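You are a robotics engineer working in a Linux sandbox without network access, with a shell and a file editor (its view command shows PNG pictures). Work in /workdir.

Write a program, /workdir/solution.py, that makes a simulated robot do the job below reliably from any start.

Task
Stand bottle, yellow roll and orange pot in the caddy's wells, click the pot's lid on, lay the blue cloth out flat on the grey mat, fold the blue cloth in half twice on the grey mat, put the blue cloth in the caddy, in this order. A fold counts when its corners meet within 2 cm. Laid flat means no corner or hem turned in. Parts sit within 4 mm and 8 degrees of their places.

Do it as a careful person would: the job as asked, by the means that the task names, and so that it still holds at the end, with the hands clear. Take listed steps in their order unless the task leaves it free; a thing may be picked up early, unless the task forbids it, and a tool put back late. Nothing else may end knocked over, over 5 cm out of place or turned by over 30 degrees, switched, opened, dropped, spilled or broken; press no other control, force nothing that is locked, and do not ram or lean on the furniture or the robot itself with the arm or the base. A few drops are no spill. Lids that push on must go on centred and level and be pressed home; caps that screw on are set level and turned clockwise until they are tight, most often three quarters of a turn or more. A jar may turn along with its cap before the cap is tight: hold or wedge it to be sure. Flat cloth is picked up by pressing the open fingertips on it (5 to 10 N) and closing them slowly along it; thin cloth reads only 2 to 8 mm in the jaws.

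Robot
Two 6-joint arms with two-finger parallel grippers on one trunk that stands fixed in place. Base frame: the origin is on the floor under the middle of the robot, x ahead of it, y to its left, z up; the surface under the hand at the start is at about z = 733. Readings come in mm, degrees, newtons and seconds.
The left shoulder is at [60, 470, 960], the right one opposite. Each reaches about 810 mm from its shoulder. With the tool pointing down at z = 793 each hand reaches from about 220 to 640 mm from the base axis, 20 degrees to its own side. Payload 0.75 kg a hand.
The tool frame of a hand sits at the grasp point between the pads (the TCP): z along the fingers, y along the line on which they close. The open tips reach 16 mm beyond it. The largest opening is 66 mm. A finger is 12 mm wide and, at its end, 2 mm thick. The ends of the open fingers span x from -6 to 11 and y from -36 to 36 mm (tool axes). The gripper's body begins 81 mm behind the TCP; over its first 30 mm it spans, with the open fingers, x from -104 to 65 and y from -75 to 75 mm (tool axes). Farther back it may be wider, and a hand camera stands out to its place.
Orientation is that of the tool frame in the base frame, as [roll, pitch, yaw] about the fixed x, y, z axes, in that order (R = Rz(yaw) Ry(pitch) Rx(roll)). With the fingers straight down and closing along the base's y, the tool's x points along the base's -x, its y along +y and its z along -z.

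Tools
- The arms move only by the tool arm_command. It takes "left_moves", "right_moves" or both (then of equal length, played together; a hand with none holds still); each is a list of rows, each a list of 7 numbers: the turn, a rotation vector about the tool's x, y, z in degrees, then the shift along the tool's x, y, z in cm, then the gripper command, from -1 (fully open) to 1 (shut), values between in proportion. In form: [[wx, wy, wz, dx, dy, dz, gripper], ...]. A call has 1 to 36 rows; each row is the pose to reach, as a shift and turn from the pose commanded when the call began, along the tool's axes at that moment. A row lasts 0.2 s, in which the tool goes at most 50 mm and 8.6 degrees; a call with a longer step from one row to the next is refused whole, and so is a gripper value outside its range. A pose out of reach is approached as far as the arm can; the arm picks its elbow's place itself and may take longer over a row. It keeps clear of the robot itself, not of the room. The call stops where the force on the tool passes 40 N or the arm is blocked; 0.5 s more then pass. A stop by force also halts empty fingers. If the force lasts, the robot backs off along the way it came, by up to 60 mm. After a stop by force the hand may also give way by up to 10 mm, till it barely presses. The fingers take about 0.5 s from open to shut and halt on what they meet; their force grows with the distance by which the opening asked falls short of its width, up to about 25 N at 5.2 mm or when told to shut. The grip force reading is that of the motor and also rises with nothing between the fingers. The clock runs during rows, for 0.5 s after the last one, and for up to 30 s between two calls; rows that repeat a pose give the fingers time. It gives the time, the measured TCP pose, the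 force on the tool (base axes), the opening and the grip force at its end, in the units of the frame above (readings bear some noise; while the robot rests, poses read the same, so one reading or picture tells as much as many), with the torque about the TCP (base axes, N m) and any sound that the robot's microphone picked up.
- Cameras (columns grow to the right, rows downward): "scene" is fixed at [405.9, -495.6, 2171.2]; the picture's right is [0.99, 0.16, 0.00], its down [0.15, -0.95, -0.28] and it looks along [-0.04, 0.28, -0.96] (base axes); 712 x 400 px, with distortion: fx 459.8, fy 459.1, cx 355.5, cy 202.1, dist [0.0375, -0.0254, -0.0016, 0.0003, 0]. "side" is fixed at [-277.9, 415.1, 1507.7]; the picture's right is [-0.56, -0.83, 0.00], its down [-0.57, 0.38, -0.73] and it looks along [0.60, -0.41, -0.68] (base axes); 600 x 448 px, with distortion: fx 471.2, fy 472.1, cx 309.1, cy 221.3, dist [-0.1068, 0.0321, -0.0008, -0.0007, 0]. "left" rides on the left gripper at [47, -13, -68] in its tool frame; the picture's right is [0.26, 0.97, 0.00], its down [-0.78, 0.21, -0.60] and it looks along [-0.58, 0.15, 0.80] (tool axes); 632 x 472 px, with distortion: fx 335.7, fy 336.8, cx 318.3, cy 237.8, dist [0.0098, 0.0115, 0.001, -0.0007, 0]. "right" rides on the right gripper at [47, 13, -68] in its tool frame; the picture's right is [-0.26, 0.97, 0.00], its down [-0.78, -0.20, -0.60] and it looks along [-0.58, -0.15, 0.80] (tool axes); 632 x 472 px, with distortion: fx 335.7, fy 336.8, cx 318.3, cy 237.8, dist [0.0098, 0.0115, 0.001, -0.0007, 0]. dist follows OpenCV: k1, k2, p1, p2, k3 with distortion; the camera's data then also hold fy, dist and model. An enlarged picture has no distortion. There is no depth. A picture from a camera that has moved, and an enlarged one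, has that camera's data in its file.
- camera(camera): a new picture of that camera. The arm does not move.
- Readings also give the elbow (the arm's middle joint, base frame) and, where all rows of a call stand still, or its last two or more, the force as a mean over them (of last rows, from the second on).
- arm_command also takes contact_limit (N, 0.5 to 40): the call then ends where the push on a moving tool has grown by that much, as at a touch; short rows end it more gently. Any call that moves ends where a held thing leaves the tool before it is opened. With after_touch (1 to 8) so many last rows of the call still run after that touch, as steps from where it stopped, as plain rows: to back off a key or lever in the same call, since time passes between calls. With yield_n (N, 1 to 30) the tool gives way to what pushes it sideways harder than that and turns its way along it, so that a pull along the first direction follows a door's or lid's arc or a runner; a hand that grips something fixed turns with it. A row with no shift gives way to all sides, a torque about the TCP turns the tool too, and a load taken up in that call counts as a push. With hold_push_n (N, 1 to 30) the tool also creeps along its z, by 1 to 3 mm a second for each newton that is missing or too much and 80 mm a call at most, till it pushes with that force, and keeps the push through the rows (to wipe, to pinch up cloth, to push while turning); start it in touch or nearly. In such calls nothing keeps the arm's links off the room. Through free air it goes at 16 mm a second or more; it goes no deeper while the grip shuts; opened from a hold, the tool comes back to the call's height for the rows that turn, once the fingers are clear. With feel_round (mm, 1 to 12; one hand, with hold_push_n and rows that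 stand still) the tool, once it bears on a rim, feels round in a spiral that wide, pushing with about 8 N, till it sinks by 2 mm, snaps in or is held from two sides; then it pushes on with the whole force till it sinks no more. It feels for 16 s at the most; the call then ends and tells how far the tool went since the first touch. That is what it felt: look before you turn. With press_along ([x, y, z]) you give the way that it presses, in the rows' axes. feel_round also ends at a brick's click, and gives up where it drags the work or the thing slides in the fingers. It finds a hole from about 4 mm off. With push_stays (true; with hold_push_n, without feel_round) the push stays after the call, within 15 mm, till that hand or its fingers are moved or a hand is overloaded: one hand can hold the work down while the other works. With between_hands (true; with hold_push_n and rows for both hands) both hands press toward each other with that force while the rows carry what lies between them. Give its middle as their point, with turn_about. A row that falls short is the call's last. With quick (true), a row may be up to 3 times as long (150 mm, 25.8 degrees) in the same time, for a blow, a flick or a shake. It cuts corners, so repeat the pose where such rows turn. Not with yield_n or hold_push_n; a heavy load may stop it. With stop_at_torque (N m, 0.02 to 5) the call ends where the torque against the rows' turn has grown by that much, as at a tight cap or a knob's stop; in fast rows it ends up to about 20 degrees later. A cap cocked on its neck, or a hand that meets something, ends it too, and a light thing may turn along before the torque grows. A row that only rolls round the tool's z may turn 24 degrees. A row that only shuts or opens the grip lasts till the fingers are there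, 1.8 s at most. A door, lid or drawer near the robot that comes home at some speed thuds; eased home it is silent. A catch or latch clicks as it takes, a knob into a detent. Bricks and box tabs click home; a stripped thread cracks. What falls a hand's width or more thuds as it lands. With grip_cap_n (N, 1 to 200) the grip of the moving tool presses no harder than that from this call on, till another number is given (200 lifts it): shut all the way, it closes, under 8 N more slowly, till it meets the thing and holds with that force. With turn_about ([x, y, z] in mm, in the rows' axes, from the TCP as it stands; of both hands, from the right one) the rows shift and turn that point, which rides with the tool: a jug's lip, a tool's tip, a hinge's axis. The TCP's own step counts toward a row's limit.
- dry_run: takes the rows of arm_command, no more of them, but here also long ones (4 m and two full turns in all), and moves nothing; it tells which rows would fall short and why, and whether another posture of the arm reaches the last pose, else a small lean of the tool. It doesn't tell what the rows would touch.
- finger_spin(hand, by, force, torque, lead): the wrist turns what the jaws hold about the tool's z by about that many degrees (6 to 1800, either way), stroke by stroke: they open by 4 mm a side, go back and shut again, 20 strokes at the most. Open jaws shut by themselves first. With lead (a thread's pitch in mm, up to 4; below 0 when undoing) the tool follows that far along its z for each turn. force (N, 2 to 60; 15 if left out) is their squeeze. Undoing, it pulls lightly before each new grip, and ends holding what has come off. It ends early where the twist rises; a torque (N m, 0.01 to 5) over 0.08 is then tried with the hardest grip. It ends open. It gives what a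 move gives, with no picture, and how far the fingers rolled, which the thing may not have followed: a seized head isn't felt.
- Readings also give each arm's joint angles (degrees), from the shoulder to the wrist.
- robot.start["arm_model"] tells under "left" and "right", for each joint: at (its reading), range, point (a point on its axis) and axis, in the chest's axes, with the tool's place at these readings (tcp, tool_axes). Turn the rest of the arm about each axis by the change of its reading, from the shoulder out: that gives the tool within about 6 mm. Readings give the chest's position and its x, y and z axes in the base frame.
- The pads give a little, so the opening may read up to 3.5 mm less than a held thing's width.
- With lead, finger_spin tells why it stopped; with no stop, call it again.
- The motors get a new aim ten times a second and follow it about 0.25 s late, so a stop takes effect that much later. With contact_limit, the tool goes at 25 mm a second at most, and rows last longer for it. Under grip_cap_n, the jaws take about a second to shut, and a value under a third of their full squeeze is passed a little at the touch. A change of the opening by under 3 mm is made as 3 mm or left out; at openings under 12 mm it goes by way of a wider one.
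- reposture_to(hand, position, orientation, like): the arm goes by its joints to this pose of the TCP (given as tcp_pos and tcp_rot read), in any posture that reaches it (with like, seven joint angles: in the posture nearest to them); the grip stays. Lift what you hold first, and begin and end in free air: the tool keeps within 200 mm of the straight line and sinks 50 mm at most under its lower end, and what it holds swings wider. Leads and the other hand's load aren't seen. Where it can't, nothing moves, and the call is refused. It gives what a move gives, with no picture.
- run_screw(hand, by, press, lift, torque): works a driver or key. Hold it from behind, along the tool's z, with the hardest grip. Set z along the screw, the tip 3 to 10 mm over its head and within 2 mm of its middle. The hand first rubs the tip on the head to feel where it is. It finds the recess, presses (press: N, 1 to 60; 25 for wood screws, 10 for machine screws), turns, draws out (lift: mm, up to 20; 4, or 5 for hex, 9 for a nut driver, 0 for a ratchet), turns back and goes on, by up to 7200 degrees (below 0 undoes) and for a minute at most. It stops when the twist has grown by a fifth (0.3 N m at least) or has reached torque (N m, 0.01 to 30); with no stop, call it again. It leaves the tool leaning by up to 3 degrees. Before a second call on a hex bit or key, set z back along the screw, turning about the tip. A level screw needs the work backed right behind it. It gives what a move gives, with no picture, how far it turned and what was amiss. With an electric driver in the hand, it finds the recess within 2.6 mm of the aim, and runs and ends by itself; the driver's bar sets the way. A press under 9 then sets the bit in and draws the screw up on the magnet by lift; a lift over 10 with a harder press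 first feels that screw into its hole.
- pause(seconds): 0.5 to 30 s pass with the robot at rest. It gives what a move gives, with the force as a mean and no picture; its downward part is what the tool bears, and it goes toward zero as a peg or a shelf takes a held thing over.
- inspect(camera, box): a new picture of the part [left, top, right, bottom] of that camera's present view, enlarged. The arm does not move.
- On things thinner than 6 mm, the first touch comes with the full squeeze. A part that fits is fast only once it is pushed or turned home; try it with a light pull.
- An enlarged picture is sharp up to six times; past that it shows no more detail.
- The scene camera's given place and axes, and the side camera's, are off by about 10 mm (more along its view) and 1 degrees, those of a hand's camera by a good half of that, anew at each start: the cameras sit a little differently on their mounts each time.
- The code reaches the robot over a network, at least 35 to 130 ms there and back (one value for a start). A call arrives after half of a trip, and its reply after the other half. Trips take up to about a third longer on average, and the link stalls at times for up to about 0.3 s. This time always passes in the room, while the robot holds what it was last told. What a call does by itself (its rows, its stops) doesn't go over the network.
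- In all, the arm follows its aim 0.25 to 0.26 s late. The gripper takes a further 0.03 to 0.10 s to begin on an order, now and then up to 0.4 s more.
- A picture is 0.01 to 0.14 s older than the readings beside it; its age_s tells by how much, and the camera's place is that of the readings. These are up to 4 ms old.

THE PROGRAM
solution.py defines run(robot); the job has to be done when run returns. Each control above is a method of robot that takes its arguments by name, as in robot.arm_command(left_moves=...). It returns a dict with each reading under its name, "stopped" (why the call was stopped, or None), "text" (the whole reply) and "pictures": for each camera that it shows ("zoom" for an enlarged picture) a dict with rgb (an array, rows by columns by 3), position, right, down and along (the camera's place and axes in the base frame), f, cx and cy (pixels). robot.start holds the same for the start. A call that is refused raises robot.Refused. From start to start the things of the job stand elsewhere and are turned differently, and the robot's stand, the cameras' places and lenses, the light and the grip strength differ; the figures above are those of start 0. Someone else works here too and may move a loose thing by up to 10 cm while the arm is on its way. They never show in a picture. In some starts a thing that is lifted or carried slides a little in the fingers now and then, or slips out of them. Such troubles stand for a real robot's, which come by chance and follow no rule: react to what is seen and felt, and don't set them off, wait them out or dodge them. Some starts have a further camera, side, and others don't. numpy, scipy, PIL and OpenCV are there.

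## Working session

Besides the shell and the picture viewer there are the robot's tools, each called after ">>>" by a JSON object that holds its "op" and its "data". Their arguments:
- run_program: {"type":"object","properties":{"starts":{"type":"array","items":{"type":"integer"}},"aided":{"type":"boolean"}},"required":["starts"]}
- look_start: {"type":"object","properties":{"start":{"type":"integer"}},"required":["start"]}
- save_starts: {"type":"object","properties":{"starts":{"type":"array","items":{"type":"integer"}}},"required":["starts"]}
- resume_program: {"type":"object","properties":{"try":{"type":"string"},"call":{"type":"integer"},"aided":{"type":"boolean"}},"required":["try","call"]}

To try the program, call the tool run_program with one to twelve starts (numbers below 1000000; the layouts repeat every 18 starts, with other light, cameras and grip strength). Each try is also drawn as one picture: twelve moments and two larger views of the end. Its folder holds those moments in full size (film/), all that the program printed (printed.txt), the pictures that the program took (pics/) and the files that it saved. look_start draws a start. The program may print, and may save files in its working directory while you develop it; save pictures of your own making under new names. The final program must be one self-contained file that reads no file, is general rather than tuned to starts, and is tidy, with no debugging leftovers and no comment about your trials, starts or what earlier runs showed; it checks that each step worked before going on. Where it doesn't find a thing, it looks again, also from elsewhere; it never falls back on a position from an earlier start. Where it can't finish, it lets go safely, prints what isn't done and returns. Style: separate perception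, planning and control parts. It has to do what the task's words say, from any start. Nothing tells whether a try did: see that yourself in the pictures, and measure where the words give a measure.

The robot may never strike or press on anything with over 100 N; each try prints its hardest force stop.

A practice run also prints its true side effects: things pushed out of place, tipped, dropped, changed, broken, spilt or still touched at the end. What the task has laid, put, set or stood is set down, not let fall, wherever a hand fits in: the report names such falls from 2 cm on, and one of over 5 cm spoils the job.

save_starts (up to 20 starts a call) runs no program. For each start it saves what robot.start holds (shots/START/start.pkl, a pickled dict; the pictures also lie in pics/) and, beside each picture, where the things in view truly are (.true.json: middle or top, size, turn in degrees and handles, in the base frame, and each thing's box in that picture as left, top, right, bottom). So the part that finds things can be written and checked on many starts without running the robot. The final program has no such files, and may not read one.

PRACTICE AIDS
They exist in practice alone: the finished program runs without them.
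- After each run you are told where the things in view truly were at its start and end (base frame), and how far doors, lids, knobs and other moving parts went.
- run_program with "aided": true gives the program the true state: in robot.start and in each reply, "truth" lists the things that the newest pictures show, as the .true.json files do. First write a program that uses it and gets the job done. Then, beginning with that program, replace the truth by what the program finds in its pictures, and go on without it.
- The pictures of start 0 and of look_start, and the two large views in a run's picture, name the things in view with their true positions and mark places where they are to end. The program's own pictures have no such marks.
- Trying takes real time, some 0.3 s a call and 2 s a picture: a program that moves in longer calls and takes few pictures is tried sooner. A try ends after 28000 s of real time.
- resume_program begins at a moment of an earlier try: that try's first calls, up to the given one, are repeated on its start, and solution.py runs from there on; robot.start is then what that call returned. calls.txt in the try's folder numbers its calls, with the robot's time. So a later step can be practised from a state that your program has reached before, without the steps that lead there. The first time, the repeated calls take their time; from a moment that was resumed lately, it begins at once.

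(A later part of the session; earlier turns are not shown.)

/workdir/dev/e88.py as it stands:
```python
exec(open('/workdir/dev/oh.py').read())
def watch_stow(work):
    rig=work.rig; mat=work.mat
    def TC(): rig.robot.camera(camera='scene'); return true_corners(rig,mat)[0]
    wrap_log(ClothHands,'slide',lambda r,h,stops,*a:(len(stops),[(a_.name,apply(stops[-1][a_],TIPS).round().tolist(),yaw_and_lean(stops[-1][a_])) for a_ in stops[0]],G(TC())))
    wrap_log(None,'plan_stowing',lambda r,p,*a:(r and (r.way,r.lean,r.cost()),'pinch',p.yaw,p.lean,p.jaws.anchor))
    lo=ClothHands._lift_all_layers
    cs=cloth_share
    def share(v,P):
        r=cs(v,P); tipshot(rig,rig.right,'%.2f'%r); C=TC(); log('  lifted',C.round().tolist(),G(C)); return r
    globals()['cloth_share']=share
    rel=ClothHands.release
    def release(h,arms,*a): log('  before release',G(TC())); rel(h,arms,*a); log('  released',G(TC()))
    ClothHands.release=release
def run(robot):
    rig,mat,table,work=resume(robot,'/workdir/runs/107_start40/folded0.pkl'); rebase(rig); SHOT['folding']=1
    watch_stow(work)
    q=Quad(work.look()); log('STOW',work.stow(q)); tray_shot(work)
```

```bash
cd /workdir && cat src/40_planning.py && cat dev/lay18.py
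```

```text
# =============================================================================
# Planning: room for the hands
# =============================================================================

WALL_BEYOND_MAT = 35.0
# The gripper's rail, the box on its front, its camera and the wrist, in tool axes.
HAND_BOXES = np.array([((-32, 32), (-75, 75), (-115, -78)), ((-126, -32), (-32, 32), (-150, -90)),
                       ((32, 73), (-30, 30), (-100, -56)), ((-45, 45), (-45, 45), (-230, -111))], float)
HAND_BODY = np.concatenate([box_points(*box, 30) for box in HAND_BOXES])


def finger_points(opening):
    return np.array([[x, side * (opening / 2 + y), z] for side in (1, -1)
                     for z, x0, x1, y0, y1 in FINGER_SECTIONS for x in (x0, x1) for y in (y0, y1)])


def room_between(poses):
    """The gap between the bodies of two hands."""
    if len(poses) < 2:
        return np.inf
    points = np.concatenate([apply(inverse(a) @ b, HAND_BODY) for a, b in itertools.permutations(poses)])[:, None]
    return np.linalg.norm(points - np.clip(points, HAND_BOXES[..., 0], HAND_BOXES[..., 1]), axis=2).min()


def trunk_clearance(pose):
    """How far the hand is in front of the room that the robot keeps round its stand."""
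    body = apply(pose, HAND_BODY)
    return (body[:, 0] - 185 + 0.8 * np.maximum(body[:, 2] - 860, 0)).min()


class Obstacles:
    """What stands on the table, as upright posts (x, y, radius, top), and the wall behind it."""

    def __init__(self, mat, posts=()):
        self.mat, self.posts = mat, np.array([(0, 0, 0, 0), *posts], float)

    def clearance(self, points):
        beside = np.linalg.norm(points[:, None, :2] - self.posts[:, :2], axis=2) - self.posts[:, 2]
        return min(np.maximum(beside, points[:, 2:] - self.posts[:, 3]).min(), self.wall_clearance(points))

    def wall_clearance(self, points):
        return MAT_SIDE / 2 + WALL_BEYOND_MAT - self.mat.local(points)[:, 0].max()

    def hand_clearance(self, pose, opening):
        body = apply(pose, HAND_BODY)
        return min(self.clearance(np.concatenate([body, apply(pose, finger_points(opening))])),
                   body[:, 2].min() - MAT_Z)

    def top(self, xy, radius):
        """The highest thing within the radius of each point of the plan."""
        near = np.linalg.norm(xy[..., None, :] - self.posts[:, :2], axis=-1) < self.posts[:, 2] + radius
        return np.where(near, self.posts[:, 3], MAT_Z).max(-1, initial=MAT_Z)

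    def low_way(self, start, goal, radius, leg=45.0):
        """Stops on a way from start to goal that passes over as little as it can, at the heights to clear."""
        share = np.linspace(0, 1, 17)[:, None]
        vias = np.concatenate([[[(start + goal[:2]) / 2]], plan_grid((270, -460), (620, 470), 25).reshape(-1, 1, 2)])
        ways = np.concatenate([start + share[:-1] * (vias - start), vias + share * (goal[:2] - vias)], 1)
        steps = np.linalg.norm(np.diff(ways, axis=1, prepend=ways[:, :1]), axis=2)
        ends = np.minimum(np.linalg.norm(ways - start, axis=2), np.linalg.norm(ways - goal[:2], axis=2))
        tops = np.array([self.top(way, radius + np.minimum(3 + 0.5 * end, 22)[:, None]) for way, end in zip(ways, ends)])
        best = (steps * (1 + (tops - MAT_Z) / 6)).sum(1).argmin()
        gone, tops = np.cumsum(steps[best]), tops[best]
        tops[-1] = max(tops[-1], goal[2])
        stops = np.linspace(0, gone[-1], 2 + int(gone[-1] / leg))
        return np.array([[*(np.interp(stop, gone, ways[best, :, k]) for k in (0, 1)),
                          tops[np.abs(gone - stop) < stops[1] + 5].max()] for stop in stops])

    def free_spot(self, near, radius):
        """The nearest place of the plan where a part stands clear of all else, wholly on the mat or wholly off it."""
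        spots = (near + plan_grid((-200, -200), (201, 201), 8)).reshape(-1, 2)
        local = self.mat.local(spots)
        free = (self.top(spots, radius + 30) == MAT_Z) & (np.abs(np.abs(local).max(1) - MAT_SIDE / 2) > radius + 4)
        free &= (spots[:, 0] > 275) & (local[:, 0] < 120) & (np.abs(local[:, 1]) < 430)
        return spots[(np.linalg.norm(spots - near, axis=1) + 1000 * ~free).argmin()]

    def raised(self, pose, opening, room=8.0):
        """The hand's pose, lifted till the hand clears what stands on the table."""
        wanted = min(room, self.hand_clearance(shifted(pose, 150 * UP), opening) - 0.1)
        while self.hand_clearance(pose, opening) < wanted:
            pose = shifted(pose, 5 * UP)
        return pose


def within_reach(arm, pose, slack=8.0):
    """The pose, drawn towards the shoulder if the arm is too short for it."""
    lack = slack - arm.kinematics.slack(pose)
    return shifted(pose, -max(lack, 0.0) * unit(arm.kinematics.shoulder_to_wrist(pose)))


# =============================================================================
# Planning: taking and placing the round parts
# =============================================================================

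def part_opening(part):
    return min(part.grip_width + 24.0, FULL_OPENING)


def grasp_pose(part, pose, yaw, lean):
    """The hand's pose on the part, leaning by so many degrees along its yaw."""
    hand = hand_pose(apply(pose, part.grip_height * UP), yaw, lean * heading(yaw))
    return shifted(hand, -hand[:3, :3] @ PADS)


def best_yaw(arm, part, foot, lean, obstacles, opening, facing):
    """The cost and the yaw of the roomiest hold on the part standing at foot."""
    azimuth, best = arm.kinematics.azimuth(foot), (np.inf, None)
    for yaw in azimuth + np.arange(-150.0, 151.0, 10.0):
        pose = grasp_pose(part, frame(foot), yaw, lean)
        if arm.kinematics.reaches(pose) and arm.kinematics.reaches(shifted(pose, 40 * UP), 4):
            room = obstacles.hand_clearance(pose, opening)
            cost = 0.4 * max(0.0, 17 - room) ** 2 + 0.03 * abs(yaw - azimuth) + 0.08 * abs(wrap(yaw - facing))
            if room > 2 and cost < best[0]:
                best = (cost, yaw)
    return best


def plan_transfer(arm, part, foot, goal, obstacles, facing=None):
    """The hand's yaw for taking the part, its lean, and its yaw at the goal; None if the arm can't do it."""
    best, broadside = (np.inf, None), bearing(goal - foot) + 90
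    for lean in (0, 6, 12, 18, 25, 32):
        if lean < best[0]:
            taking = best_yaw(arm, part, foot, lean, obstacles, part_opening(part), broadside)
            placing = best_yaw(arm, part, goal, lean, obstacles, part.grip_width + 10,
                               broadside if facing is None else facing)
            if lean + taking[0] + placing[0] < best[0]:
                best = (lean + taking[0] + placing[0], (taking[1], lean, placing[1]))
    return best[1]


def plan_righting(arm, part, pose, obstacles):
    """Yaw and lean for taking a lying part, half way to the lean that will stand it up; None if the arm can't."""
    along = bearing(pose[:2, 2])
    for yaw, lean in ((along, -38), (along + 180, 38), (along, -28), (along + 180, 28)):
        hand = grasp_pose(part, pose, yaw, lean)
        if arm.kinematics.reaches(hand) and obstacles.hand_clearance(hand, part_opening(part)) > 0:
            return yaw, lean, None
    return None


def relay_spot(mat, obstacles):
    """A free place on the mat that both arms reach."""
    spots = np.array([mat.point(x, y) for x, y in plan_grid((-140, -140), (0, 141), 10).reshape(-1, 2)])
    spots = spots[obstacles.top(spots, 75) == MAT_Z]
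    if not len(spots):
        raise Failure("there is no room on the mat to pass a part from hand to hand")
    return at_height(spots[np.linalg.norm(spots - [335, 0], axis=1).argmin()], MAT_Z)


class Hold:
    """A part in a hand."""

    def __init__(self, arm, part, pose):
        self.arm, self.part, self.grip = arm, part, inverse(arm.pose) @ pose
        self.first_grip = self.grip

    @property
    def pose(self):
        return self.arm.pose @ self.grip

    @property
    def foot(self):
        return self.pose[:3, 3]

    @property
    def lost(self):
        return self.arm.opening < 0.4 * self.part.grip_width

    @property
    def loose(self):
        """Whether the part has slid or swung too far to be trusted."""
        swung = math.degrees(math.acos(min(1.0, self.grip[:3, 2] @ self.first_grip[:3, 2])))
        at_pads = [apply(inverse(grip), PADS) for grip in (self.grip, self.first_grip)]
        return swung > 12 or norm(at_pads[0][:2]) > 6 or abs(at_pads[0][2] - at_pads[1][2]) > 8

    def hand_for(self, foot, yaw):
        """The hand's pose that has the part upright with its foot at the point."""
        axes = hand_pose(foot, yaw)[:3, :3]
        axes = swing(axes @ self.grip[:3, 2], UP) @ axes
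        return frame(foot - axes @ self.grip[:3, 3], axes)


def righting_yaw(hold, spot, obstacles):
    """The yaw nearest to the present one at which the hand can stand its part on the spot."""
    arm = hold.arm
    now = yaw_and_lean(arm.aim)[0]
    for turn in sorted(range(-180, 180, 10), key=abs):
        pose = hold.hand_for(spot, now + turn)
        if arm.kinematics.reaches(pose) and obstacles.hand_clearance(pose, arm.opening + 20) > 4:
            return now + turn
    return now


import json,glob,cv2,numpy as np
tiles=[]
for k in range(18):
    t=json.load(open(sorted(glob.glob('/workdir/shots/%d/pics/*scene*.true.json'%k))[0]))['things']
    mat=[x for x in t if x['name']=='grey mat'][0]['top']; c=[x for x in t if x['name']=='caddy' and 'centre' in x][0]
    im=np.full((230,390,3),255,np.uint8); U=lambda p:(int((130-p[1])*.5),int((mat[0]+230-p[0])*.5))
    cv2.rectangle(im,U((mat[0]+220,300)),U((mat[0]-223,-900)),(200,200,200),1)
    cv2.rectangle(im,U((mat[0]+185,mat[1]+185)),U((mat[0]-185,mat[1]-185)),(150,150,150),-1)
    a=np.radians(c['yaw']); R=np.array([[np.cos(a),-np.sin(a)],[np.sin(a),np.cos(a)]]); P=lambda p:np.array(c['centre'][:2])+R@np.array(p)
    cv2.polylines(im,[np.array([U(P(p)) for p in ((-98,-133),(98,-133),(98,63),(-98,63))])],True,(0,128,0),2)
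    for p,r,col in (((-70,98),20,(255,0,0)),((6,98),26,(0,128,255)),((76,98),14,(0,200,200))): cv2.circle(im,U(P(p)),int(r/2+2),col,-1)
    x0=max(mat[0]-165,295)+10; cv2.rectangle(im,U((x0,73)),U((x0+146,-73)),(200,100,50),-1)
    cv2.putText(im,str(k),(5,20),0,.7,(0,0,255),2); tiles.append(im)
cv2.imwrite('/workdir/pics/m.png',np.vstack([np.hstack(tiles[i:i+4]+[np.full_like(tiles[0],255)]*(4-len(tiles[i:i+4]))) for i in range(0,18,4)]))
```

```bash
cd /workdir && for r in 099 100 101 102 103 104 105; do echo "== $r"; cut -c1-240 runs/${r}_start40/printed.txt | tail -12; done; python3 dev/lay18.py
```

```text
== 099
== 100
== 101
== 102
== 103
== 104
== 105
```

View /workdir/pics/m.png

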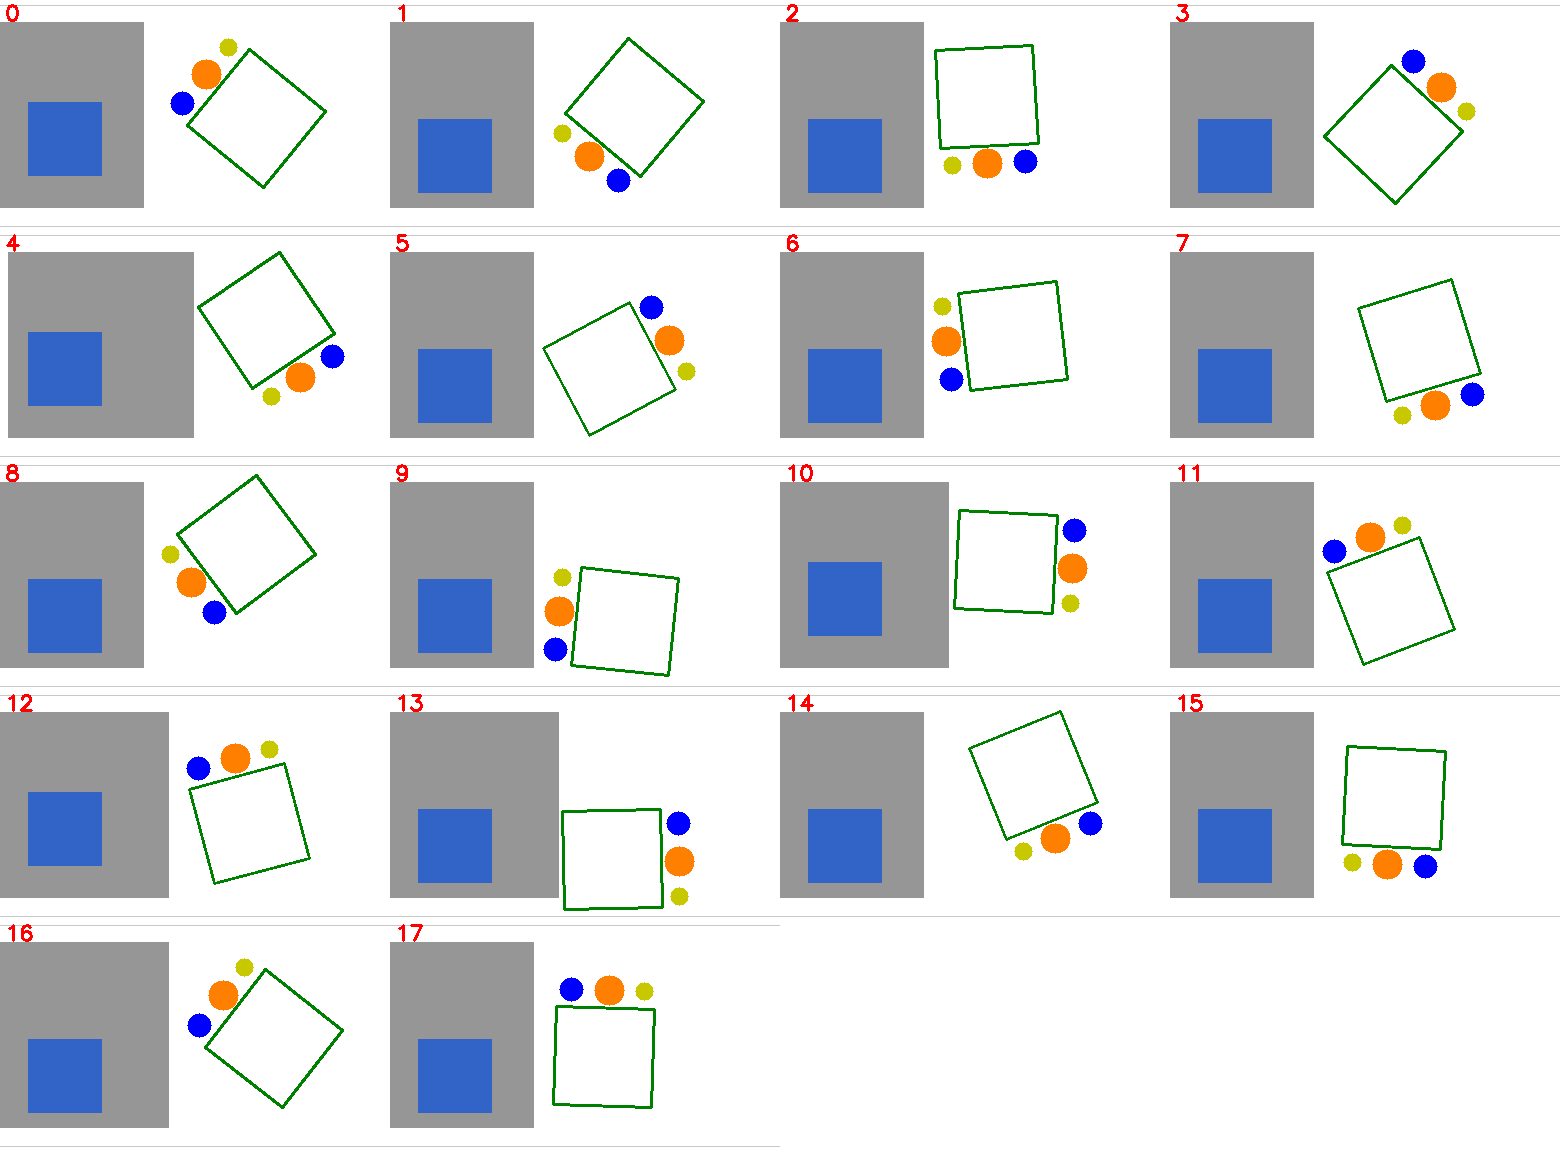

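```bash
cd /workdir && cat dev/hooks.py | head -70; ls runs/101_start40 | head -30; for r in 099 100 101 102 103 104 105; do echo "== $r"; cut -c1-240 runs/${r}_start40/log.txt | tail -9; done
```

```text
import pickle, time, os, builtins
np.set_printoptions(precision=1, suppress=True, linewidth=170)
_log = None
def log(*a):
    global _log
    if _log is None: _log = open('log.txt', 'w')
    builtins.print(*a, file=_log, flush=True)
class Spy:
    def __init__(s, robot, start=None):
        s._r = robot; s.start = start or robot.start; s.Refused = robot.Refused; s.truth = robot.start.get('truth'); s.n = 0; s.t0 = time.time(); s.rec = []
    def __getattr__(s, name):
        f = getattr(s._r, name)
        def g(**k):
            r = f(**k); s.n += 1; s.last = r; s.rec.append((name, k, {a: b for a, b in r.items() if a not in ('pictures', 'truth')}))
            if r.get('truth'): s.truth = r['truth']
            pass
            extra = [l for l in r['text'].splitlines() if name not in ('camera', 'inspect', 'dry_run') and not l.startswith(('time', 'left_', 'right_', 'chest', 'left joints', 'right joints', 'stops so far'))]
            if extra: log('   [text]', s.n, extra)
            return r
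        return g
    def thing(s, name):
        t = [t for t in s.truth if t['name'] == name]
        return t[0] if t else None
def save_state(rig, name='state', **more):
    robot, rig.robot = rig.robot, None
    st = dict(arms=[(a.kinematics.joint_offsets, a.kinematics.base_offset, a.mount, a.command, a.aim_opening, a.aim, a.drive, a.bias) for a in rig.arms],
              fixed={k: v.pose for k, v in rig.fixed_views.items()}, start=robot.start, n=robot.n, more=more)
    rig.robot = robot
    pickle.dump(st, open(name + '.pkl', 'wb')); log('saved', name, 'at call', robot.n, 'real', round(time.time() - robot.t0))
def load_state(robot, path):
    st = pickle.load(open(path, 'rb')); now = robot.start
    spy = Spy(robot, st['start']); spy.n = st['n']; rig = Rig(spy)
    for a, v in zip(rig.arms, st['arms']):
        a.kinematics.joint_offsets, a.kinematics.base_offset, a.mount, a.command, a.aim_opening, a.aim, a.drive, a.bias = v
    for k in list(rig.fixed_views):
        if k in st['fixed']: rig.fixed_views[k].pose = st['fixed'][k]
        else: del rig.fixed_views[k]
    rig.pause(0.5)
    return rig, st['more']
def save_view(view, name):
    cv2.imwrite(name + '.png', view.rgb[..., ::-1].astype(np.uint8))
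    pickle.dump({k: v for k, v in view.__dict__.items() if k in ('focal', 'centre', 'distortion', 'pose', 'size', 'hidden')}, open(name + '.view', 'wb'))
def corners(rig, mat):
    """true cloth corners in the program's frame"""
    rig.close_up(at_height(np.array([[230,-300],[720,-300],[720,480],[230,480.]]),733))
    c = rig.robot.thing('blue cloth'); m = [t for t in rig.robot.start['truth'] if t['name'] == 'grey mat'][0]
    return apply(mat.pose @ inverse(plan_pose(m['top'], 0)), c['own_corners']), c['lies_open']
def reach_pose(arm, p, closing, slack=15, prefer=None):
    best = None
    for yaw in (closing - 90, closing + 90):
        for lean in range(0, 46, 3):
            for sg in (1,):
                T = hand_pose(p, yaw, sg * lean * heading(yaw))
                if arm.kinematics.reaches(T, slack):
                    cost = lean + 0.1 * abs(wrap(yaw - (arm.kinematics.azimuth(p) if prefer is None else prefer)))
                    if best is None or cost < best[0]: best = (cost, T)
def air_pose(arm, p, yaw=None, least=0, slack=15):
    az = arm.kinematics.azimuth(p)
    for lean in range(least, 100, 2):
        T = hand_pose(p, az if yaw is None else yaw, lean * heading(az))
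        if arm.kinematics.reaches(T, slack): return T
    raise Failure('no air pose %s' % p)
def tip_pose(T):
    return shifted(T, -TIP_REACH * T[:3, 2])
def st(arm): return (arm.name, 'tip', apply(arm.pose, [0, 0, 16]), 'F', arm.force, 'open', arm.opening)
def pinch(rig, spots, opening=40, depth=9, rows=6, tag=None):
    Ts = {}
    for a, (p, closing) in spots.items():
a_584.png
a_611.png
calls.txt
film
film.png
log.txt
pics
printed.txt
s_597.png
s_597.view
s_599.png
s_599.view
s_601.png
s_601.view
s_605.png
s_605.view
s_607.png
s_607.view
solution.py
v_584.png
v_584.view
v_611.png
v_611.view
== 099
LOOK 584 0.27 spread 0.26 diam 207
way -100.7235607689102 pinch 37.76275630252117 12
     ._pinch r y37 l12 -> 4.9
hang tips [-150.    2.  220.] yaw -90 lean [ -1. -13.] [[-146, 39, 38], [-122, 50, 34], [-131, 35, 31], [-137, 35, 32]] gap 26
in tips [-151.   -1.  196.] yaw -90 lean [  0. -12.] [[-145, 38, 15], [-124, 49, 11], [-133, 36, 9], [-136, 35, 9]] gap 23
in tips [-70.  -3. 151.] yaw -90 lean [  0. -12.] [[-140, 41, 19], [-123, 52, 11], [-133, 38, 14], [-141, 34, 17]] gap 26
in tips [-2. -4. 89.] yaw -89 lean [ -0. -11.] [[-138, 35, 34], [-126, 51, 23], [-134, 35, 27], [-140, 30, 31]] gap 27
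in tips [78. -3. 13.] yaw -88 lean [-1. 13.] [[-90, 36, 32], [-78, 54, 26], [-90, 43, 26], [-96, 35, 28]] gap 26
aim [87.  -0.   8.1]
== 100
way -55.72612511159366 pinch -98.71253802868047 0
     ._pinch r y-98 l0 -> 3.4
hang tips [-204.    1.  152.] yaw 90 lean [-1.  0.] [[-226, 62, 33], [-203, 65, 18], [-207, 62, 18], [-220, 54, 16]] gap 28
room 11.758503546757687
in tips [-132.    2.   66.] yaw 90 lean [-0.  0.] [[-188, 64, 13], [-176, 68, 0], [-179, 66, 1], [-186, 61, 3]] gap 18
in tips [-10.   3.  33.] yaw 90 lean [-1. -0.] [[-90, 63, 37], [-98, 68, 39], [-97, 67, 40], [-95, 61, 44]] gap 10
in tips [36. 10. 10.] yaw 91 lean [-1.  0.] [[-83, 61, 13], [-94, 67, 7], [-94, 66, 9], [-95, 61, 13]] gap 14
let tips [46.  4. 47.] yaw 90 lean [-1. -0.] [[-83, 61, 12], [-95, 68, 6], [-95, 66, 7], [-95, 61, 11]] gap 15
LOOK 605 0.26 spread 0.25 diam 206 len [145. 142. 151. 149.] skew 5 blunt [1.9 2.7 2.5 2.4] wav 1.3 c [  42. -318.] gaps [15. 14. 12.  2.  9.  7.] [[487, -294, 746], [486, -280, 740], [485, -281, 741], [480, -284, 745]]
== 101
LOOK 584 0.27 spread 0.26 diam 207
way -100.72609997533309 pinch 37.65803335890808 12 room [49, 57, 44, 25, 47, 14, 5]
     ._pinch r y37 l12 -> 5.7
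hang tips [-233.   -1.  196.] yaw -90 lean [-6. -7.] [[-228, 37, 16], [-204, 44, 12], [-213, 33, 9], [-219, 32, 10]] gap 25
in tips [-138.   -1.   71.] yaw -89 lean [-0. -0.] [[-228, 38, 7], [-210, 47, 0], [-219, 41, 1], [-223, 36, 3]] gap 21
in tips [38. -1. 40.] yaw -90 lean [14. -0.] [[-125, 54, 38], [-121, 68, 19], [-124, 54, 29], [-128, 52, 33]] gap 24
in tips [100.   1.   9.] yaw -90 lean [15.  0.] [[-81, 45, 15], [-77, 54, 9], [-81, 42, 7], [-85, 41, 9]] gap 16
let tips [92. -5. 50.] yaw -90 lean [15. -1.] [[-83, 45, 15], [-77, 54, 9], [-82, 43, 7], [-86, 41, 9]] gap 16
LOOK 611 0.26 spread 0.26 diam 206 len [149. 140. 156. 151.] skew 7 blunt [3.  1.6 9.5 5.6] wav 7.3 c [  72. -349.] gaps [12.  8.  8. 12. 16.  5.] [[543, -324, 749], [551, -331, 743], [541, -324, 741], [540, -320, 743]]
== 102
LOOK 584 0.27 spread 0.26 diam 207
way -190.72609997533309 pinch 37.652509174884344 12 room [14, 11, 22, 56, 42, 12, -1]
     ._pinch r y37 l12 -> 4.2
hang tips [-149.    1.  217.] yaw -91 lean [-30. -22.] [[-138, 48, 41], [-122, 53, 35], [-128, 43, 35], [-132, 45, 37]] gap 18
in tips [-71.  -0. 152.] yaw -90 lean [-1. -0.] [[-134, 53, 18], [-115, 57, 11], [-123, 51, 15], [-125, 50, 17]] gap 20
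in tips [45. -3. 45.] yaw -89 lean [15.  1.] [[-90, 50, 52], [-81, 63, 41], [-89, 55, 44], [-89, 54, 47]] gap 19
in tips [100.  -1.   9.] yaw -90 lean [15. -0.] [[-70, 55, 10], [-62, 63, 1], [-67, 56, 2], [-68, 56, 4]] gap 14
let tips [89.  2. 52.] yaw -90 lean [15.  0.] [[-70, 55, 10], [-62, 63, 1], [-67, 57, 2], [-69, 56, 4]] gap 14
LOOK 610 0.24 spread 0.24 diam 198 len [125. 153. 145. 152.] skew 8 blunt [0.4 3.2 3.4 9.7] wav 8.1 c [  27. -350.] gaps [14.  9.  6.  8. 10.  3.] [[542, -464, 744], [533, -470, 735], [539, -465, 736], [541, -465, 738]]
== 103
    SHOT['rig']=rig; rebase(rig); w=SHOT['work']; q=Quad(w.look()); SHOT['folding']=1; log('STOW',w.stow(q,1)); w.pack()
                                                                                                                ~~~~~~^^
  File "<string>", line 83, in pack
  File "solution.py", line 2558, in spread
    raise Failure("the cloth could not be laid flat")
<run_path>.Failure: the cloth could not be laid flat

811 Stopped: the cloth could not be laid flat. Not in the caddy as asked: bottle, roll, pot, lid, cloth
END 812 622
== 104
LOOK 613 0.99 spread 1.01 diam 410 len [296. 293. 295. 295.] skew 0 blunt [ 4.9 21.9  2.5  1.4] wav 3.9 c [ 18. -12.]
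comb right 224.30430026933902 -8
down 0.0 outer [49.8  2.7] inner [51.8  2.5] corner [33.7 -3.5 16. ]
w 20.9 outer [33.1  4.1] inner [56.   2.7] corner [25.3 -7.9 18. ]
w 41.4 outer [13.3  4.5] inner [56.7  2.9] corner [ 5.5 -6.9  1. ]
w 61.9 outer [-7.   4.3] inner [56.9  2.6] corner [11.2 -9.6 14. ]
up 61.9 outer [-12.4  32.1] inner [51.5 30.7] corner [ 7.6 -8.9 14. ]
LOOK 638 0.99 spread 1.01 diam 412 len [297. 287. 295. 297.] skew 1 blunt [5.7 3.4 2.3 1.1] wav 4.2 c [ 20. -11.]
== 105
LOOK 670 0.51 spread 0.51 diam 330 len [297. 145. 299. 147.] skew 1 blunt [3.2 3.4 1.5 0.6] wav 2.4 c [16. 63.] gaps [287. 285.   3.  12. 290. 288.] [[302, -68, 743], [589, -78, 746], [587, -80, 734], [299, -69, 742]]
RESULT turned 12 judged True
LOOK 673 0.51 spread 0.51 diam 330
     .cloth_share 0.31
LOOK 691 0.51 spread 0.51 diam 328
     .cloth_share 0.02
LOOK 711 0.5 spread 0.51 diam 328 len [292. 146. 302. 140.] skew 4 blunt [2.3 3.5 2.  1.9] wav 4.8 c [ 6. 59.] gaps [285. 283.   4.  11. 283. 281.] [[293, -75, 740], [578, -83, 746], [576, -84, 735], [295, -78, 740]]
711 The caddy is packed
END 711 210
```

```bash
cd /workdir && cat src/50_control.py; cat last.sh; for f in e79 e80 e81; do echo "== $f"; cat dev/$f.py; done
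```

```text
# =============================================================================
# Control: arms and cameras
# =============================================================================

class Arm:
    """What is known of one arm: its model, its last readings and what it was last told."""

    def __init__(self, name, start):
        self.name, self.side = name, 1 if name == "left" else -1
        chest = frame(start["chest position"], np.array(start["chest axes"], float).T)
        self.kinematics = Kinematics(start["arm_model"][name], chest)
        self.read(start)
        self.start_afresh(self.read_pose)
        self.aim_opening = min(self.opening, FULL_OPENING)
        self.mount = inverse(self.read_pose) @ given_pose(start["pictures"][name])

    def read(self, reply):
        axes = Rotation.from_euler("xyz", reply[self.name + "_tcp_rot"], degrees=True).as_matrix()
        self.read_pose = frame(reply[self.name + "_tcp_pos"], axes)
        self.joints = np.array(reply[self.name + "_joint angles"], float)[Kinematics.JOINTS]
        self.opening = float(reply[self.name + "_gripper_width"])
        self.force = np.array(reply.get(self.name + "_mean force", reply[self.name + "_wrist_force"]), float)

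    @property
    def pose(self):
        return self.kinematics.true_pose(self.read_pose, self.joints)

    @property
    def position(self):
        return self.pose[:3, 3]

    @property
    def tips(self):
        return apply(self.pose, TIPS)

    def start_afresh(self, command):
        """The motors have been given a new aim by something else than rows."""
        self.command, self.aim = command, self.pose
        self.drive, self.bias = np.zeros(6), np.zeros(6)

    def next_command(self, pose):
        """The command that takes the tool on to the pose, each joint led by what friction holds it back."""
        solve = self.kinematics.solve
        self.drive = np.clip(self.drive + wrap(solve(pose) - solve(self.aim)) / 0.12, -1, 1)
        self.aim = pose
        lever = norm(self.kinematics.shoulder_to_wrist(pose)[:2])
        friction = np.array([0.24, 0.08 + 0.001 * lever, 0.3, 0.12, 0.04, 0.26])
        return self.kinematics.motor_pose(pose, self.drive * friction + self.bias)

    def learn_sag(self):
        """In free air, what the tool lacks of its aim is added to the commands to come."""
        error = wrap(self.kinematics.solve(self.aim) - self.kinematics.solve(self.pose))
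        self.bias, self.aim = np.clip(self.bias + error, -2.5, 2.5), self.pose

    def forget_creep(self):
        """In free air again, after the tool has crept on by itself to keep up a push."""
        self.aim, self.bias = self.pose, np.zeros(6)
        self.command = self.next_command(self.aim)

    def between(self, start, end, share):
        """A pose on the straight way, turning the way that keeps the wrist within its range."""
        (yaw0, lean0), (yaw1, lean1) = ((self.kinematics.wound_yaw(pose), yaw_and_lean(pose)[1]) for pose in (start, end))
        return hand_pose(start[:3, 3] + share * (end[:3, 3] - start[:3, 3]),
                         yaw0 + share * (yaw1 - yaw0), lean0 + share * (lean1 - lean0))

    @property
    def twisted(self):
        """Whether the joints have come to another posture than the one that all moves are planned in."""
        return np.abs(self.joints - self.kinematics.solve(self.pose)).max() > 45


class Rig:
    """The robot's controls, in true poses of the base frame."""

    ROWS = 36

    def __init__(self, robot):
        self.robot = robot
        self.left, self.right = Arm("left", robot.start), Arm("right", robot.start)
        self.arms = (self.left, self.right)
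        self.fixed_views = {name: View(picture) for name, picture in robot.start["pictures"].items()
                            if name in ("scene", "side")}
        self.reply, self.heard = robot.start, ""

    @property
    def strained(self):
        """Whether the last move was stopped by too much force."""
        return "force on the tool passed" in self.reply["text"]

    def _take(self, reply):
        self.reply = reply
        self.heard += " ".join(line for line in reply["text"].lower().splitlines() if line.startswith("heard"))
        for arm in self.arms:
            arm.read(reply)
        return reply

    def play(self, tracks, pressing=False, **options):
        """Play rows of (pose, opening) for each arm; False if the robot cut them short."""
        rows = self._within_row_limits({arm: [(arm.next_command(pose), opening) for pose, opening in track]
                                        for arm, track in tracks.items()})
        for first in range(0, len(next(iter(rows.values()))), self.ROWS):
            parts = {arm: commands[first:first + self.ROWS] for arm, commands in rows.items()}
            moves = {arm.name + "_moves": [self._row(arm.command, *row) for row in part] for arm, part in parts.items()}
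            reply = self._take(self.robot.arm_command(**moves, **options))
            for arm, part in parts.items():
                arm.command, arm.aim_opening = part[-1]
            if reply["stopped"] or "out of reach" in reply["text"]:
                for arm in tracks:
                    arm.start_afresh(arm.read_pose)
                return False
        if not pressing and "hold_push_n" not in options:
            for arm in tracks:
                arm.learn_sag()
        return True

    @staticmethod
    def _within_row_limits(rows):
        short = {arm: [] for arm in rows}
        for k in range(len(next(iter(rows.values())))):
            steps = {arm: (rows[arm][k - 1][0] if k else arm.command, *rows[arm][k]) for arm in rows}
            count = max(1, math.ceil(max(max(np.divide(pose_gap(a, b), (48.0, 8.3))) for a, b, _ in steps.values())))
            for arm, (a, b, opening) in steps.items():
                short[arm] += [(blend(a, b, (n + 1) / count), opening) for n in range(count)]
        return short

    def reposture(self, arm, pose):
        """Go to the pose by the joints, ending elbow up with the wrist unflipped."""
        command = arm.kinematics.motor_pose(pose)
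        like = np.insert(arm.kinematics.solve(pose), 2, 0.0)
        angles = Rotation.from_matrix(command[:3, :3]).as_euler("xyz", degrees=True)
        self._take(self.robot.reposture_to(hand=arm.name, position=command[:3, 3].tolist(),
                                           orientation=angles.tolist(), like=like.tolist()))
        arm.start_afresh(command)

    @staticmethod
    def _row(origin, command, opening):
        step = inverse(origin) @ command
        grip = float(np.clip(1 - 2 * opening / FULL_OPENING, -1, 1))
        return [*map(float, rotation_vector(step[:3, :3])), *map(float, step[:3, 3] / 10), grip]

    def move(self, ways, speed=200.0, opening=None, rest=0, **options):
        """Move arms together along straight lines through equally many poses each."""
        ways = {arm: [arm.aim] + (way if isinstance(way, list) else [way]) for arm, way in ways.items()}
        tracks = {arm: [] for arm in ways}
        for leg in range(len(next(iter(ways.values()))) - 1):
            rows = 0
            for arm, way in ways.items():
                start, end = way[leg], way[leg + 1]
                quarters = [arm.between(start, end, share) for share in np.linspace(0, 1, 5)]
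                distance, angle = 4 * np.max([pose_gap(a, b) for a, b in zip(quarters, quarters[1:])], 0)
                rows = max(rows, math.ceil(distance / (0.2 * speed) - 1e-6), math.ceil(angle / 7.0 - 1e-3))
            for arm, way in ways.items():
                width = arm.aim_opening if opening is None else opening
                tracks[arm] += [(arm.between(way[leg], way[leg + 1], (k + 1) / rows), width) for k in range(rows)]
        for arm, way in ways.items():
            tracks[arm] += [(way[-1], arm.aim_opening if opening is None else opening)] * (rest + (not tracks[arm]))
        return self.play(tracks, **options)

    def settle(self, goals, tolerance=1.0, tries=4):
        """Work off what friction and sag leave between the tools and their goals."""
        for _ in range(tries):
            ways = {arm: goal for arm, goal in goals.items()
                    if max(np.divide(pose_gap(arm.pose, goal), (1.0, 0.6))) > tolerance}
            if not ways or not self.move(ways, speed=60, rest=2):
                break

    def go(self, arm, way, tolerance=None, **options):
        done = self.move({arm: way}, **options)
        if done and tolerance:
            self.settle({arm: way[-1] if isinstance(way, list) else way}, tolerance)
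        return done

    def travel(self, goals, height=905.0, **options):
        """Take the tools to their goals over the top of all that stands on the table."""
        ways = {}
        for arm, goal in goals.items():
            ends = [within_reach(arm, shifted(pose, UP * max(0.0, height - pose[2, 3]))) for pose in (arm.aim, goal)]
            ways[arm] = ends + [goal]
        return self.move(ways, **options)

    def touch_down(self, poses, push):
        """Set the fingertips on the work where the poses have them, and press."""
        hover = {arm: shifted(pose, 16 * UP) for arm, pose in poses.items()}
        self.move(hover, rest=1)
        self.settle(hover, 1.5)
        self.move({arm: shifted(pose, 5 * UP) for arm, pose in poses.items()}, speed=40, pressing=True)
        self.play({arm: [(arm.aim, arm.aim_opening)] * 8 for arm in poses}, hold_push_n=push)

    def lift_off(self, poses):
        """End a push by going to the poses."""
        self.move(poses, speed=60, rest=1, pressing=True)
        for arm in poses:
            arm.forget_creep()

    def set_opening(self, arms, opening, rows=1, **options):
        """Bring the jaws to the opening, over so many rows."""
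        return self.play({arm: [(arm.aim, width) for width in np.linspace(arm.aim_opening, opening, rows + 1)[1:]]
                          for arm in arms}, **options)

    def pause(self, seconds):
        self._take(self.robot.pause(seconds=seconds))

    def hand_view(self, arm):
        view = View(self.robot.camera(camera=arm.name)["pictures"][arm.name], arm.pose @ arm.mount)
        hide_fingers(view, arm.pose, arm.opening)
        return view

    def glimpse(self, arm):
        picture = self.robot.camera(camera=arm.name)["pictures"][arm.name]
        return Glimpse(View(picture), arm.read_pose, arm.joints, arm.opening)

    def overview(self, camera="scene"):
        return View(self.robot.camera(camera=camera)["pictures"][camera], self.fixed_views[camera].pose)

    def close_up(self, points, camera="scene"):
        """An enlarged picture from a fixed camera of the part that holds the points."""
        whole = self.fixed_views[camera]
        pixels = whole.project(points)
        low = np.clip(pixels.min(0) - 3, 0, whole.size - 20)
        high = np.clip(pixels.max(0) + 3, low + 20, whole.size)
        reply = self.robot.inspect(camera=camera, box=[int(v) for v in (*low, *high)])
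        return View(reply["pictures"]["zoom"], whole.pose)


d=$(ls -d /workdir/runs/* | tail -1); echo $d; cut -c1-${W:-220} $d/log.txt | tail -${N:-70}; tail -5 $d/printed.txt | cut -c1-300
f=$(ls $d/${1:-a}*.png 2>/dev/null); [ -n "$f" ] && python3 /workdir/montage.py /workdir/pics/m.png ${2:-3} ${3:-500} $f
== e79
exec(open('/workdir/dev/multi.py').read())
def pack_caddy(rig,undone):
    SHOT['rig']=rig; rebase(rig); w=SHOT['work']; w.pack()
_multi=run
def run(robot):
    rig,mat,table,work=resume(robot,'/workdir/runs/103_start40/heap0.pkl'); SHOT['M']=mat; SHOT['work']=work; g=globals(); g['ROUNDS']=1; g['PLACES']=(0,70)
    g['Spy']=lambda r:rig.robot; g['Rig']=lambda r:rig
    _multi(robot)
== e80
exec(open('/workdir/dev/cw.py').read())
def gaps(work,tag):
    work.rig.robot.camera(camera='scene'); C=true_corners(work.rig,work.mat)[0]; log('   ',tag,C.round().astype(int).tolist(),np.array([norm(a-b) for a,b in itertools.combinations(C,2)]).round())
def run(robot):
    rig,mat,table,work=resume(robot,'/workdir/runs/078_start40/flat0.pkl'); rebase(rig); H=work.hands
    cb=ClothHands.comb
    def comb(h,s):
        gaps(work,'before comb'); c=s.jaws.anchor; plan_shot(rig,mat,c-70,c+70,'before'); cb(h,s); park(rig); gaps(work,'after comb'); plan_shot(rig,mat,c-70,c+70,'after')
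    ClothHands.comb=comb
    SHOT['folding']=1; q=Quad(work.look())
    ClothWork._folded=lambda w,sides:Quad(w.look())
    q=work.fold_twice(q,0); keep_state(rig,table,'folded0')
== e81
exec(open('/workdir/dev/cw.py').read())
def run(robot):
    rig,mat,table,work=resume(robot,'/workdir/runs/107_start40/folded0.pkl'); rebase(rig); H=work.hands; a=rig.right; ob=table.obstacles()
    v=counter('e81')
    q=quiet_look(work); c=table.caddy.point(TRAY_CENTRE)
    s=plan_stowing(a,q,table.caddy,ob)
    F=inverse(plan_pose(c[:2],s.way,734)); log('way',s.way,'pinch',s.pinch.yaw,s.pinch.lean,s.lean)
    def show(tag):
        p=a.tips; P=box_points((p[0]-150,p[0]+150),(p[1]-150,p[1]+150),(735,p[2]),1000)
        save_view(rig.close_up(P,'side'),'s_%03d'%rig.robot.n)
        C=true_corners(rig,mat)[0]; y,l=yaw_and_lean(a.pose)
        log(tag,'tips',apply(F,p).round(),'yaw %.0f'%wrap(y-s.way),'lean',(F[:2,:2]@l).round(),apply(F,C).round().astype(int).tolist(),'gap %.0f'%max(norm(x-y) for x,y in itertools.combinations(C,2)),a.opening)
    H.pinch([s.pinch],s.pinch); show('lifted'); H.carry(s.way_over(),speed=120); show('hang'); W=s.way_in()
    for part in (W[:3],W[3:]):
        H.carry(part,speed=70)
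        if part[-1] is W[-1]: rig.settle(W[-1],2)
        show('in')
    H.release([a],heading(s.way),6.0); show('let'); SHOT['folding']=1; work.look(); plan_shot(rig,mat,c[:2]-140,c[:2]+140,'end')
```

```bash
cd /workdir && python3 dev/ms.py 119 | cut -c1-230; grep -H "saved folded" runs/119_start*/log.txt | sed 's/runs.119_//'; cat dev/e89.py
```

```text
60 
   368: .26tx .26tx .26tx .27t .35tx .35t .46t .49tx .48t .50t .45t .43t .40t .44t .39sl .59sl .39t .40t .38t .41sl 671 Stopped: the cloth could not be laid flat. Not in the ca
62 
   375: .21tx .23t .44sl .49S+ .98S- |462| 1=9 t=9 2=15 s=97 
   625: .24f .32t .30tx .30t .28t .30sl .49sl .38t .26t .33sl .52S+x .53S+ .00C .99S- .00C .00S+ .00S-x .98C .99S- |917| 1=8 t=9 2=27? s=64
63 
   361: .30tx .31t .45slRRRRR .46sl .64S+ .98S- .99C .99S+!! .99C |513| 1=22 t=23? 2=30? s=79? 
   682: .21f .55t .51sl .67S+ .99C .99C .99S+ .99C .99S+ .99S- .98S+ .94C .95S- .00C .00C .99S+ .99C .00t .35t .52t 984 Stopped: the cloth could not be laid flat. Not in the ca
64 
   407: .20tx .20tRRRRx .19tx .19t .28t .39t .52sl .74S+x .72S+ .98S+ |564| 1=13? t=12 2=13 s=28 
   713: .21f .26t .42sl .28S+x .30S+ .33sl .34S+ .91S- |860| 1=11? t=11 2=13 s=34
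67 
   399: .18t .59sl .78S- |455| 1=7 t=7x 2=10 s=16 
   646: .25f .19t .40slx .40sl .46S+ .93S- .98S- |762| 1=8? t=7 2=27?xx s=73?
70R 
   389: .21t .49slx .48sl .40sl .40S+ .90S-!! .56f .40tx .41t .40sl .62S+ .01S+ .99C .99C .00S+ .00S+ .01C .01C |681| 1=10 t=10x 
   801: .48t .44t .56sl .78S- .00C .00S- |901| 1=7 t=7? 2=14? s=102
71 
   410: .21t .43sl .58S+ .99S- |474| 1=11 t=9x 
   584: .49t .39tx .39tx .39t .36t .41slx .41sl .53S+ .01C |712| 1=9 t=10 2=23 s=31 
   899: .26f .33t .44t .55sl .61S+ .85S- .96C .97S+ .98C .97S+ .97C .97S+x .95C .95S+ .97C .97S+ .98C .98C .98S+ .98C 1194 Stopped: the cloth could not be laid flat. Not in the c
72 
   397: .23tRRRRx .23t .55sl .55S+ .00C |476| 1=11 t=11 2=15 s=26 
   665: .24f .36t .42t .40slx .38slx .39sl .33sl .43t .39t .50sl .52S+ .99C .00S+ .00C |883| 1=5 t=5 2=9 s=117?
73F 
   479: .24tx .25t!! .25tx .25t .41sl .36S+x .37slx .37sl .57S+ .89S- .99C .99S- .00C .00S+ .99C .00S- |728| 1=19? t=13 2=22x s=85 
   978: .24f .20t .45sl .48t .51sl .59S+ .98C .98C .98C .98S+ .00C |1146| 1=12 t=11 2=20 s=50?
74 
   380: .18tx .18t .48slx .47slx .47sl .38S+ .89S-x .91S- |515| 1=9 t=9 2=22 s=47 
   662: .25f .40t .41sl .63S+ .99S- .97S+ .00S- .98C .98S+ .00C .00S- |839| 1=13 t=13 2=12 s=25? 
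   989: .24f .40t .31t .41t .32t .54sl .74S+ |1101| 1=16 t=16x
75 
   397: .23tx .23tx .23tx .23tx .22t .44t!! .55t .43tx .43t .48t .51t .49sl .54sl .52S+ .79S- .78S+ .82S- .99S- .98C .99C 706 Stopped: the cloth could not be laid flat. Not in the ca
77 
   389: .23tx .24tx .24t .47sl .62S+ .89S- .99C .99S+ .98C .99C .98S+! .99C |573| 1=22 t=23x 
   681: .53t .53sl .66S+ .99S-! |752| 1=9 t=9 2=66? 
   847: .26t .24t .42sl .51S+ .97C .97C .97S- .99C .99S+ .99S-x |987|! 1=11 t=11 2=20 s=29
start62/log.txt:saved folded0 at call 553 real 992
start62/log.txt:saved folded1 at call 1030 real 2266
start63/log.txt:saved folded0 at call 605 real 1239
start64/log.txt:saved folded0 at call 645 real 1266
start64/log.txt:saved folded1 at call 952 real 2223
start67/log.txt:saved folded0 at call 586 real 1043
start67/log.txt:saved folded1 at call 869 real 1870
start70/log.txt:saved folded1 at call 997 real 2129
start71/log.txt:saved folded1 at call 840 real 1674
start72/log.txt:saved folded0 at call 594 real 1044
start72/log.txt:saved folded1 at call 982 real 2164
start73/log.txt:saved folded0 at call 841 real 1567
start73/log.txt:saved folded1 at call 1255 real 2763
start74/log.txt:saved folded0 at call 604 real 1110
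start74/log.txt:saved folded1 at call 933 real 1998
start77/log.txt:saved folded2 at call 1074 real 2342
exec(open('/workdir/dev/e88.py').read())
def run(robot):
    rig,mat,table,work=resume(robot,'/workdir/runs/107_start40/folded0.pkl'); rebase(rig); SHOT['folding']=1
    watch_stow(work)
    def stow(h,s):
        c=table.caddy.point(TRAY_CENTRE); P=box_points((c[0]-170,c[0]+170),(c[1]-150,c[1]+220),(735,900),1000)
        h.carry(s.way_over(),speed=120); keep_state(rig,table,'hang')
        for stop in s.way_in():
            h.carry([stop],speed=70); side_shot(rig,'a',P,'side'); side_shot(rig,'b',P,'scene')
        rig.settle(stop,3.0,tries=2); h.release([s.arm],heading(s.way),0.0); h.comb(s.stroke,0)
    ClothHands.stow=stow
    q=Quad(work.look()); log('STOW',work.stow(q)); tray_shot(work)
```

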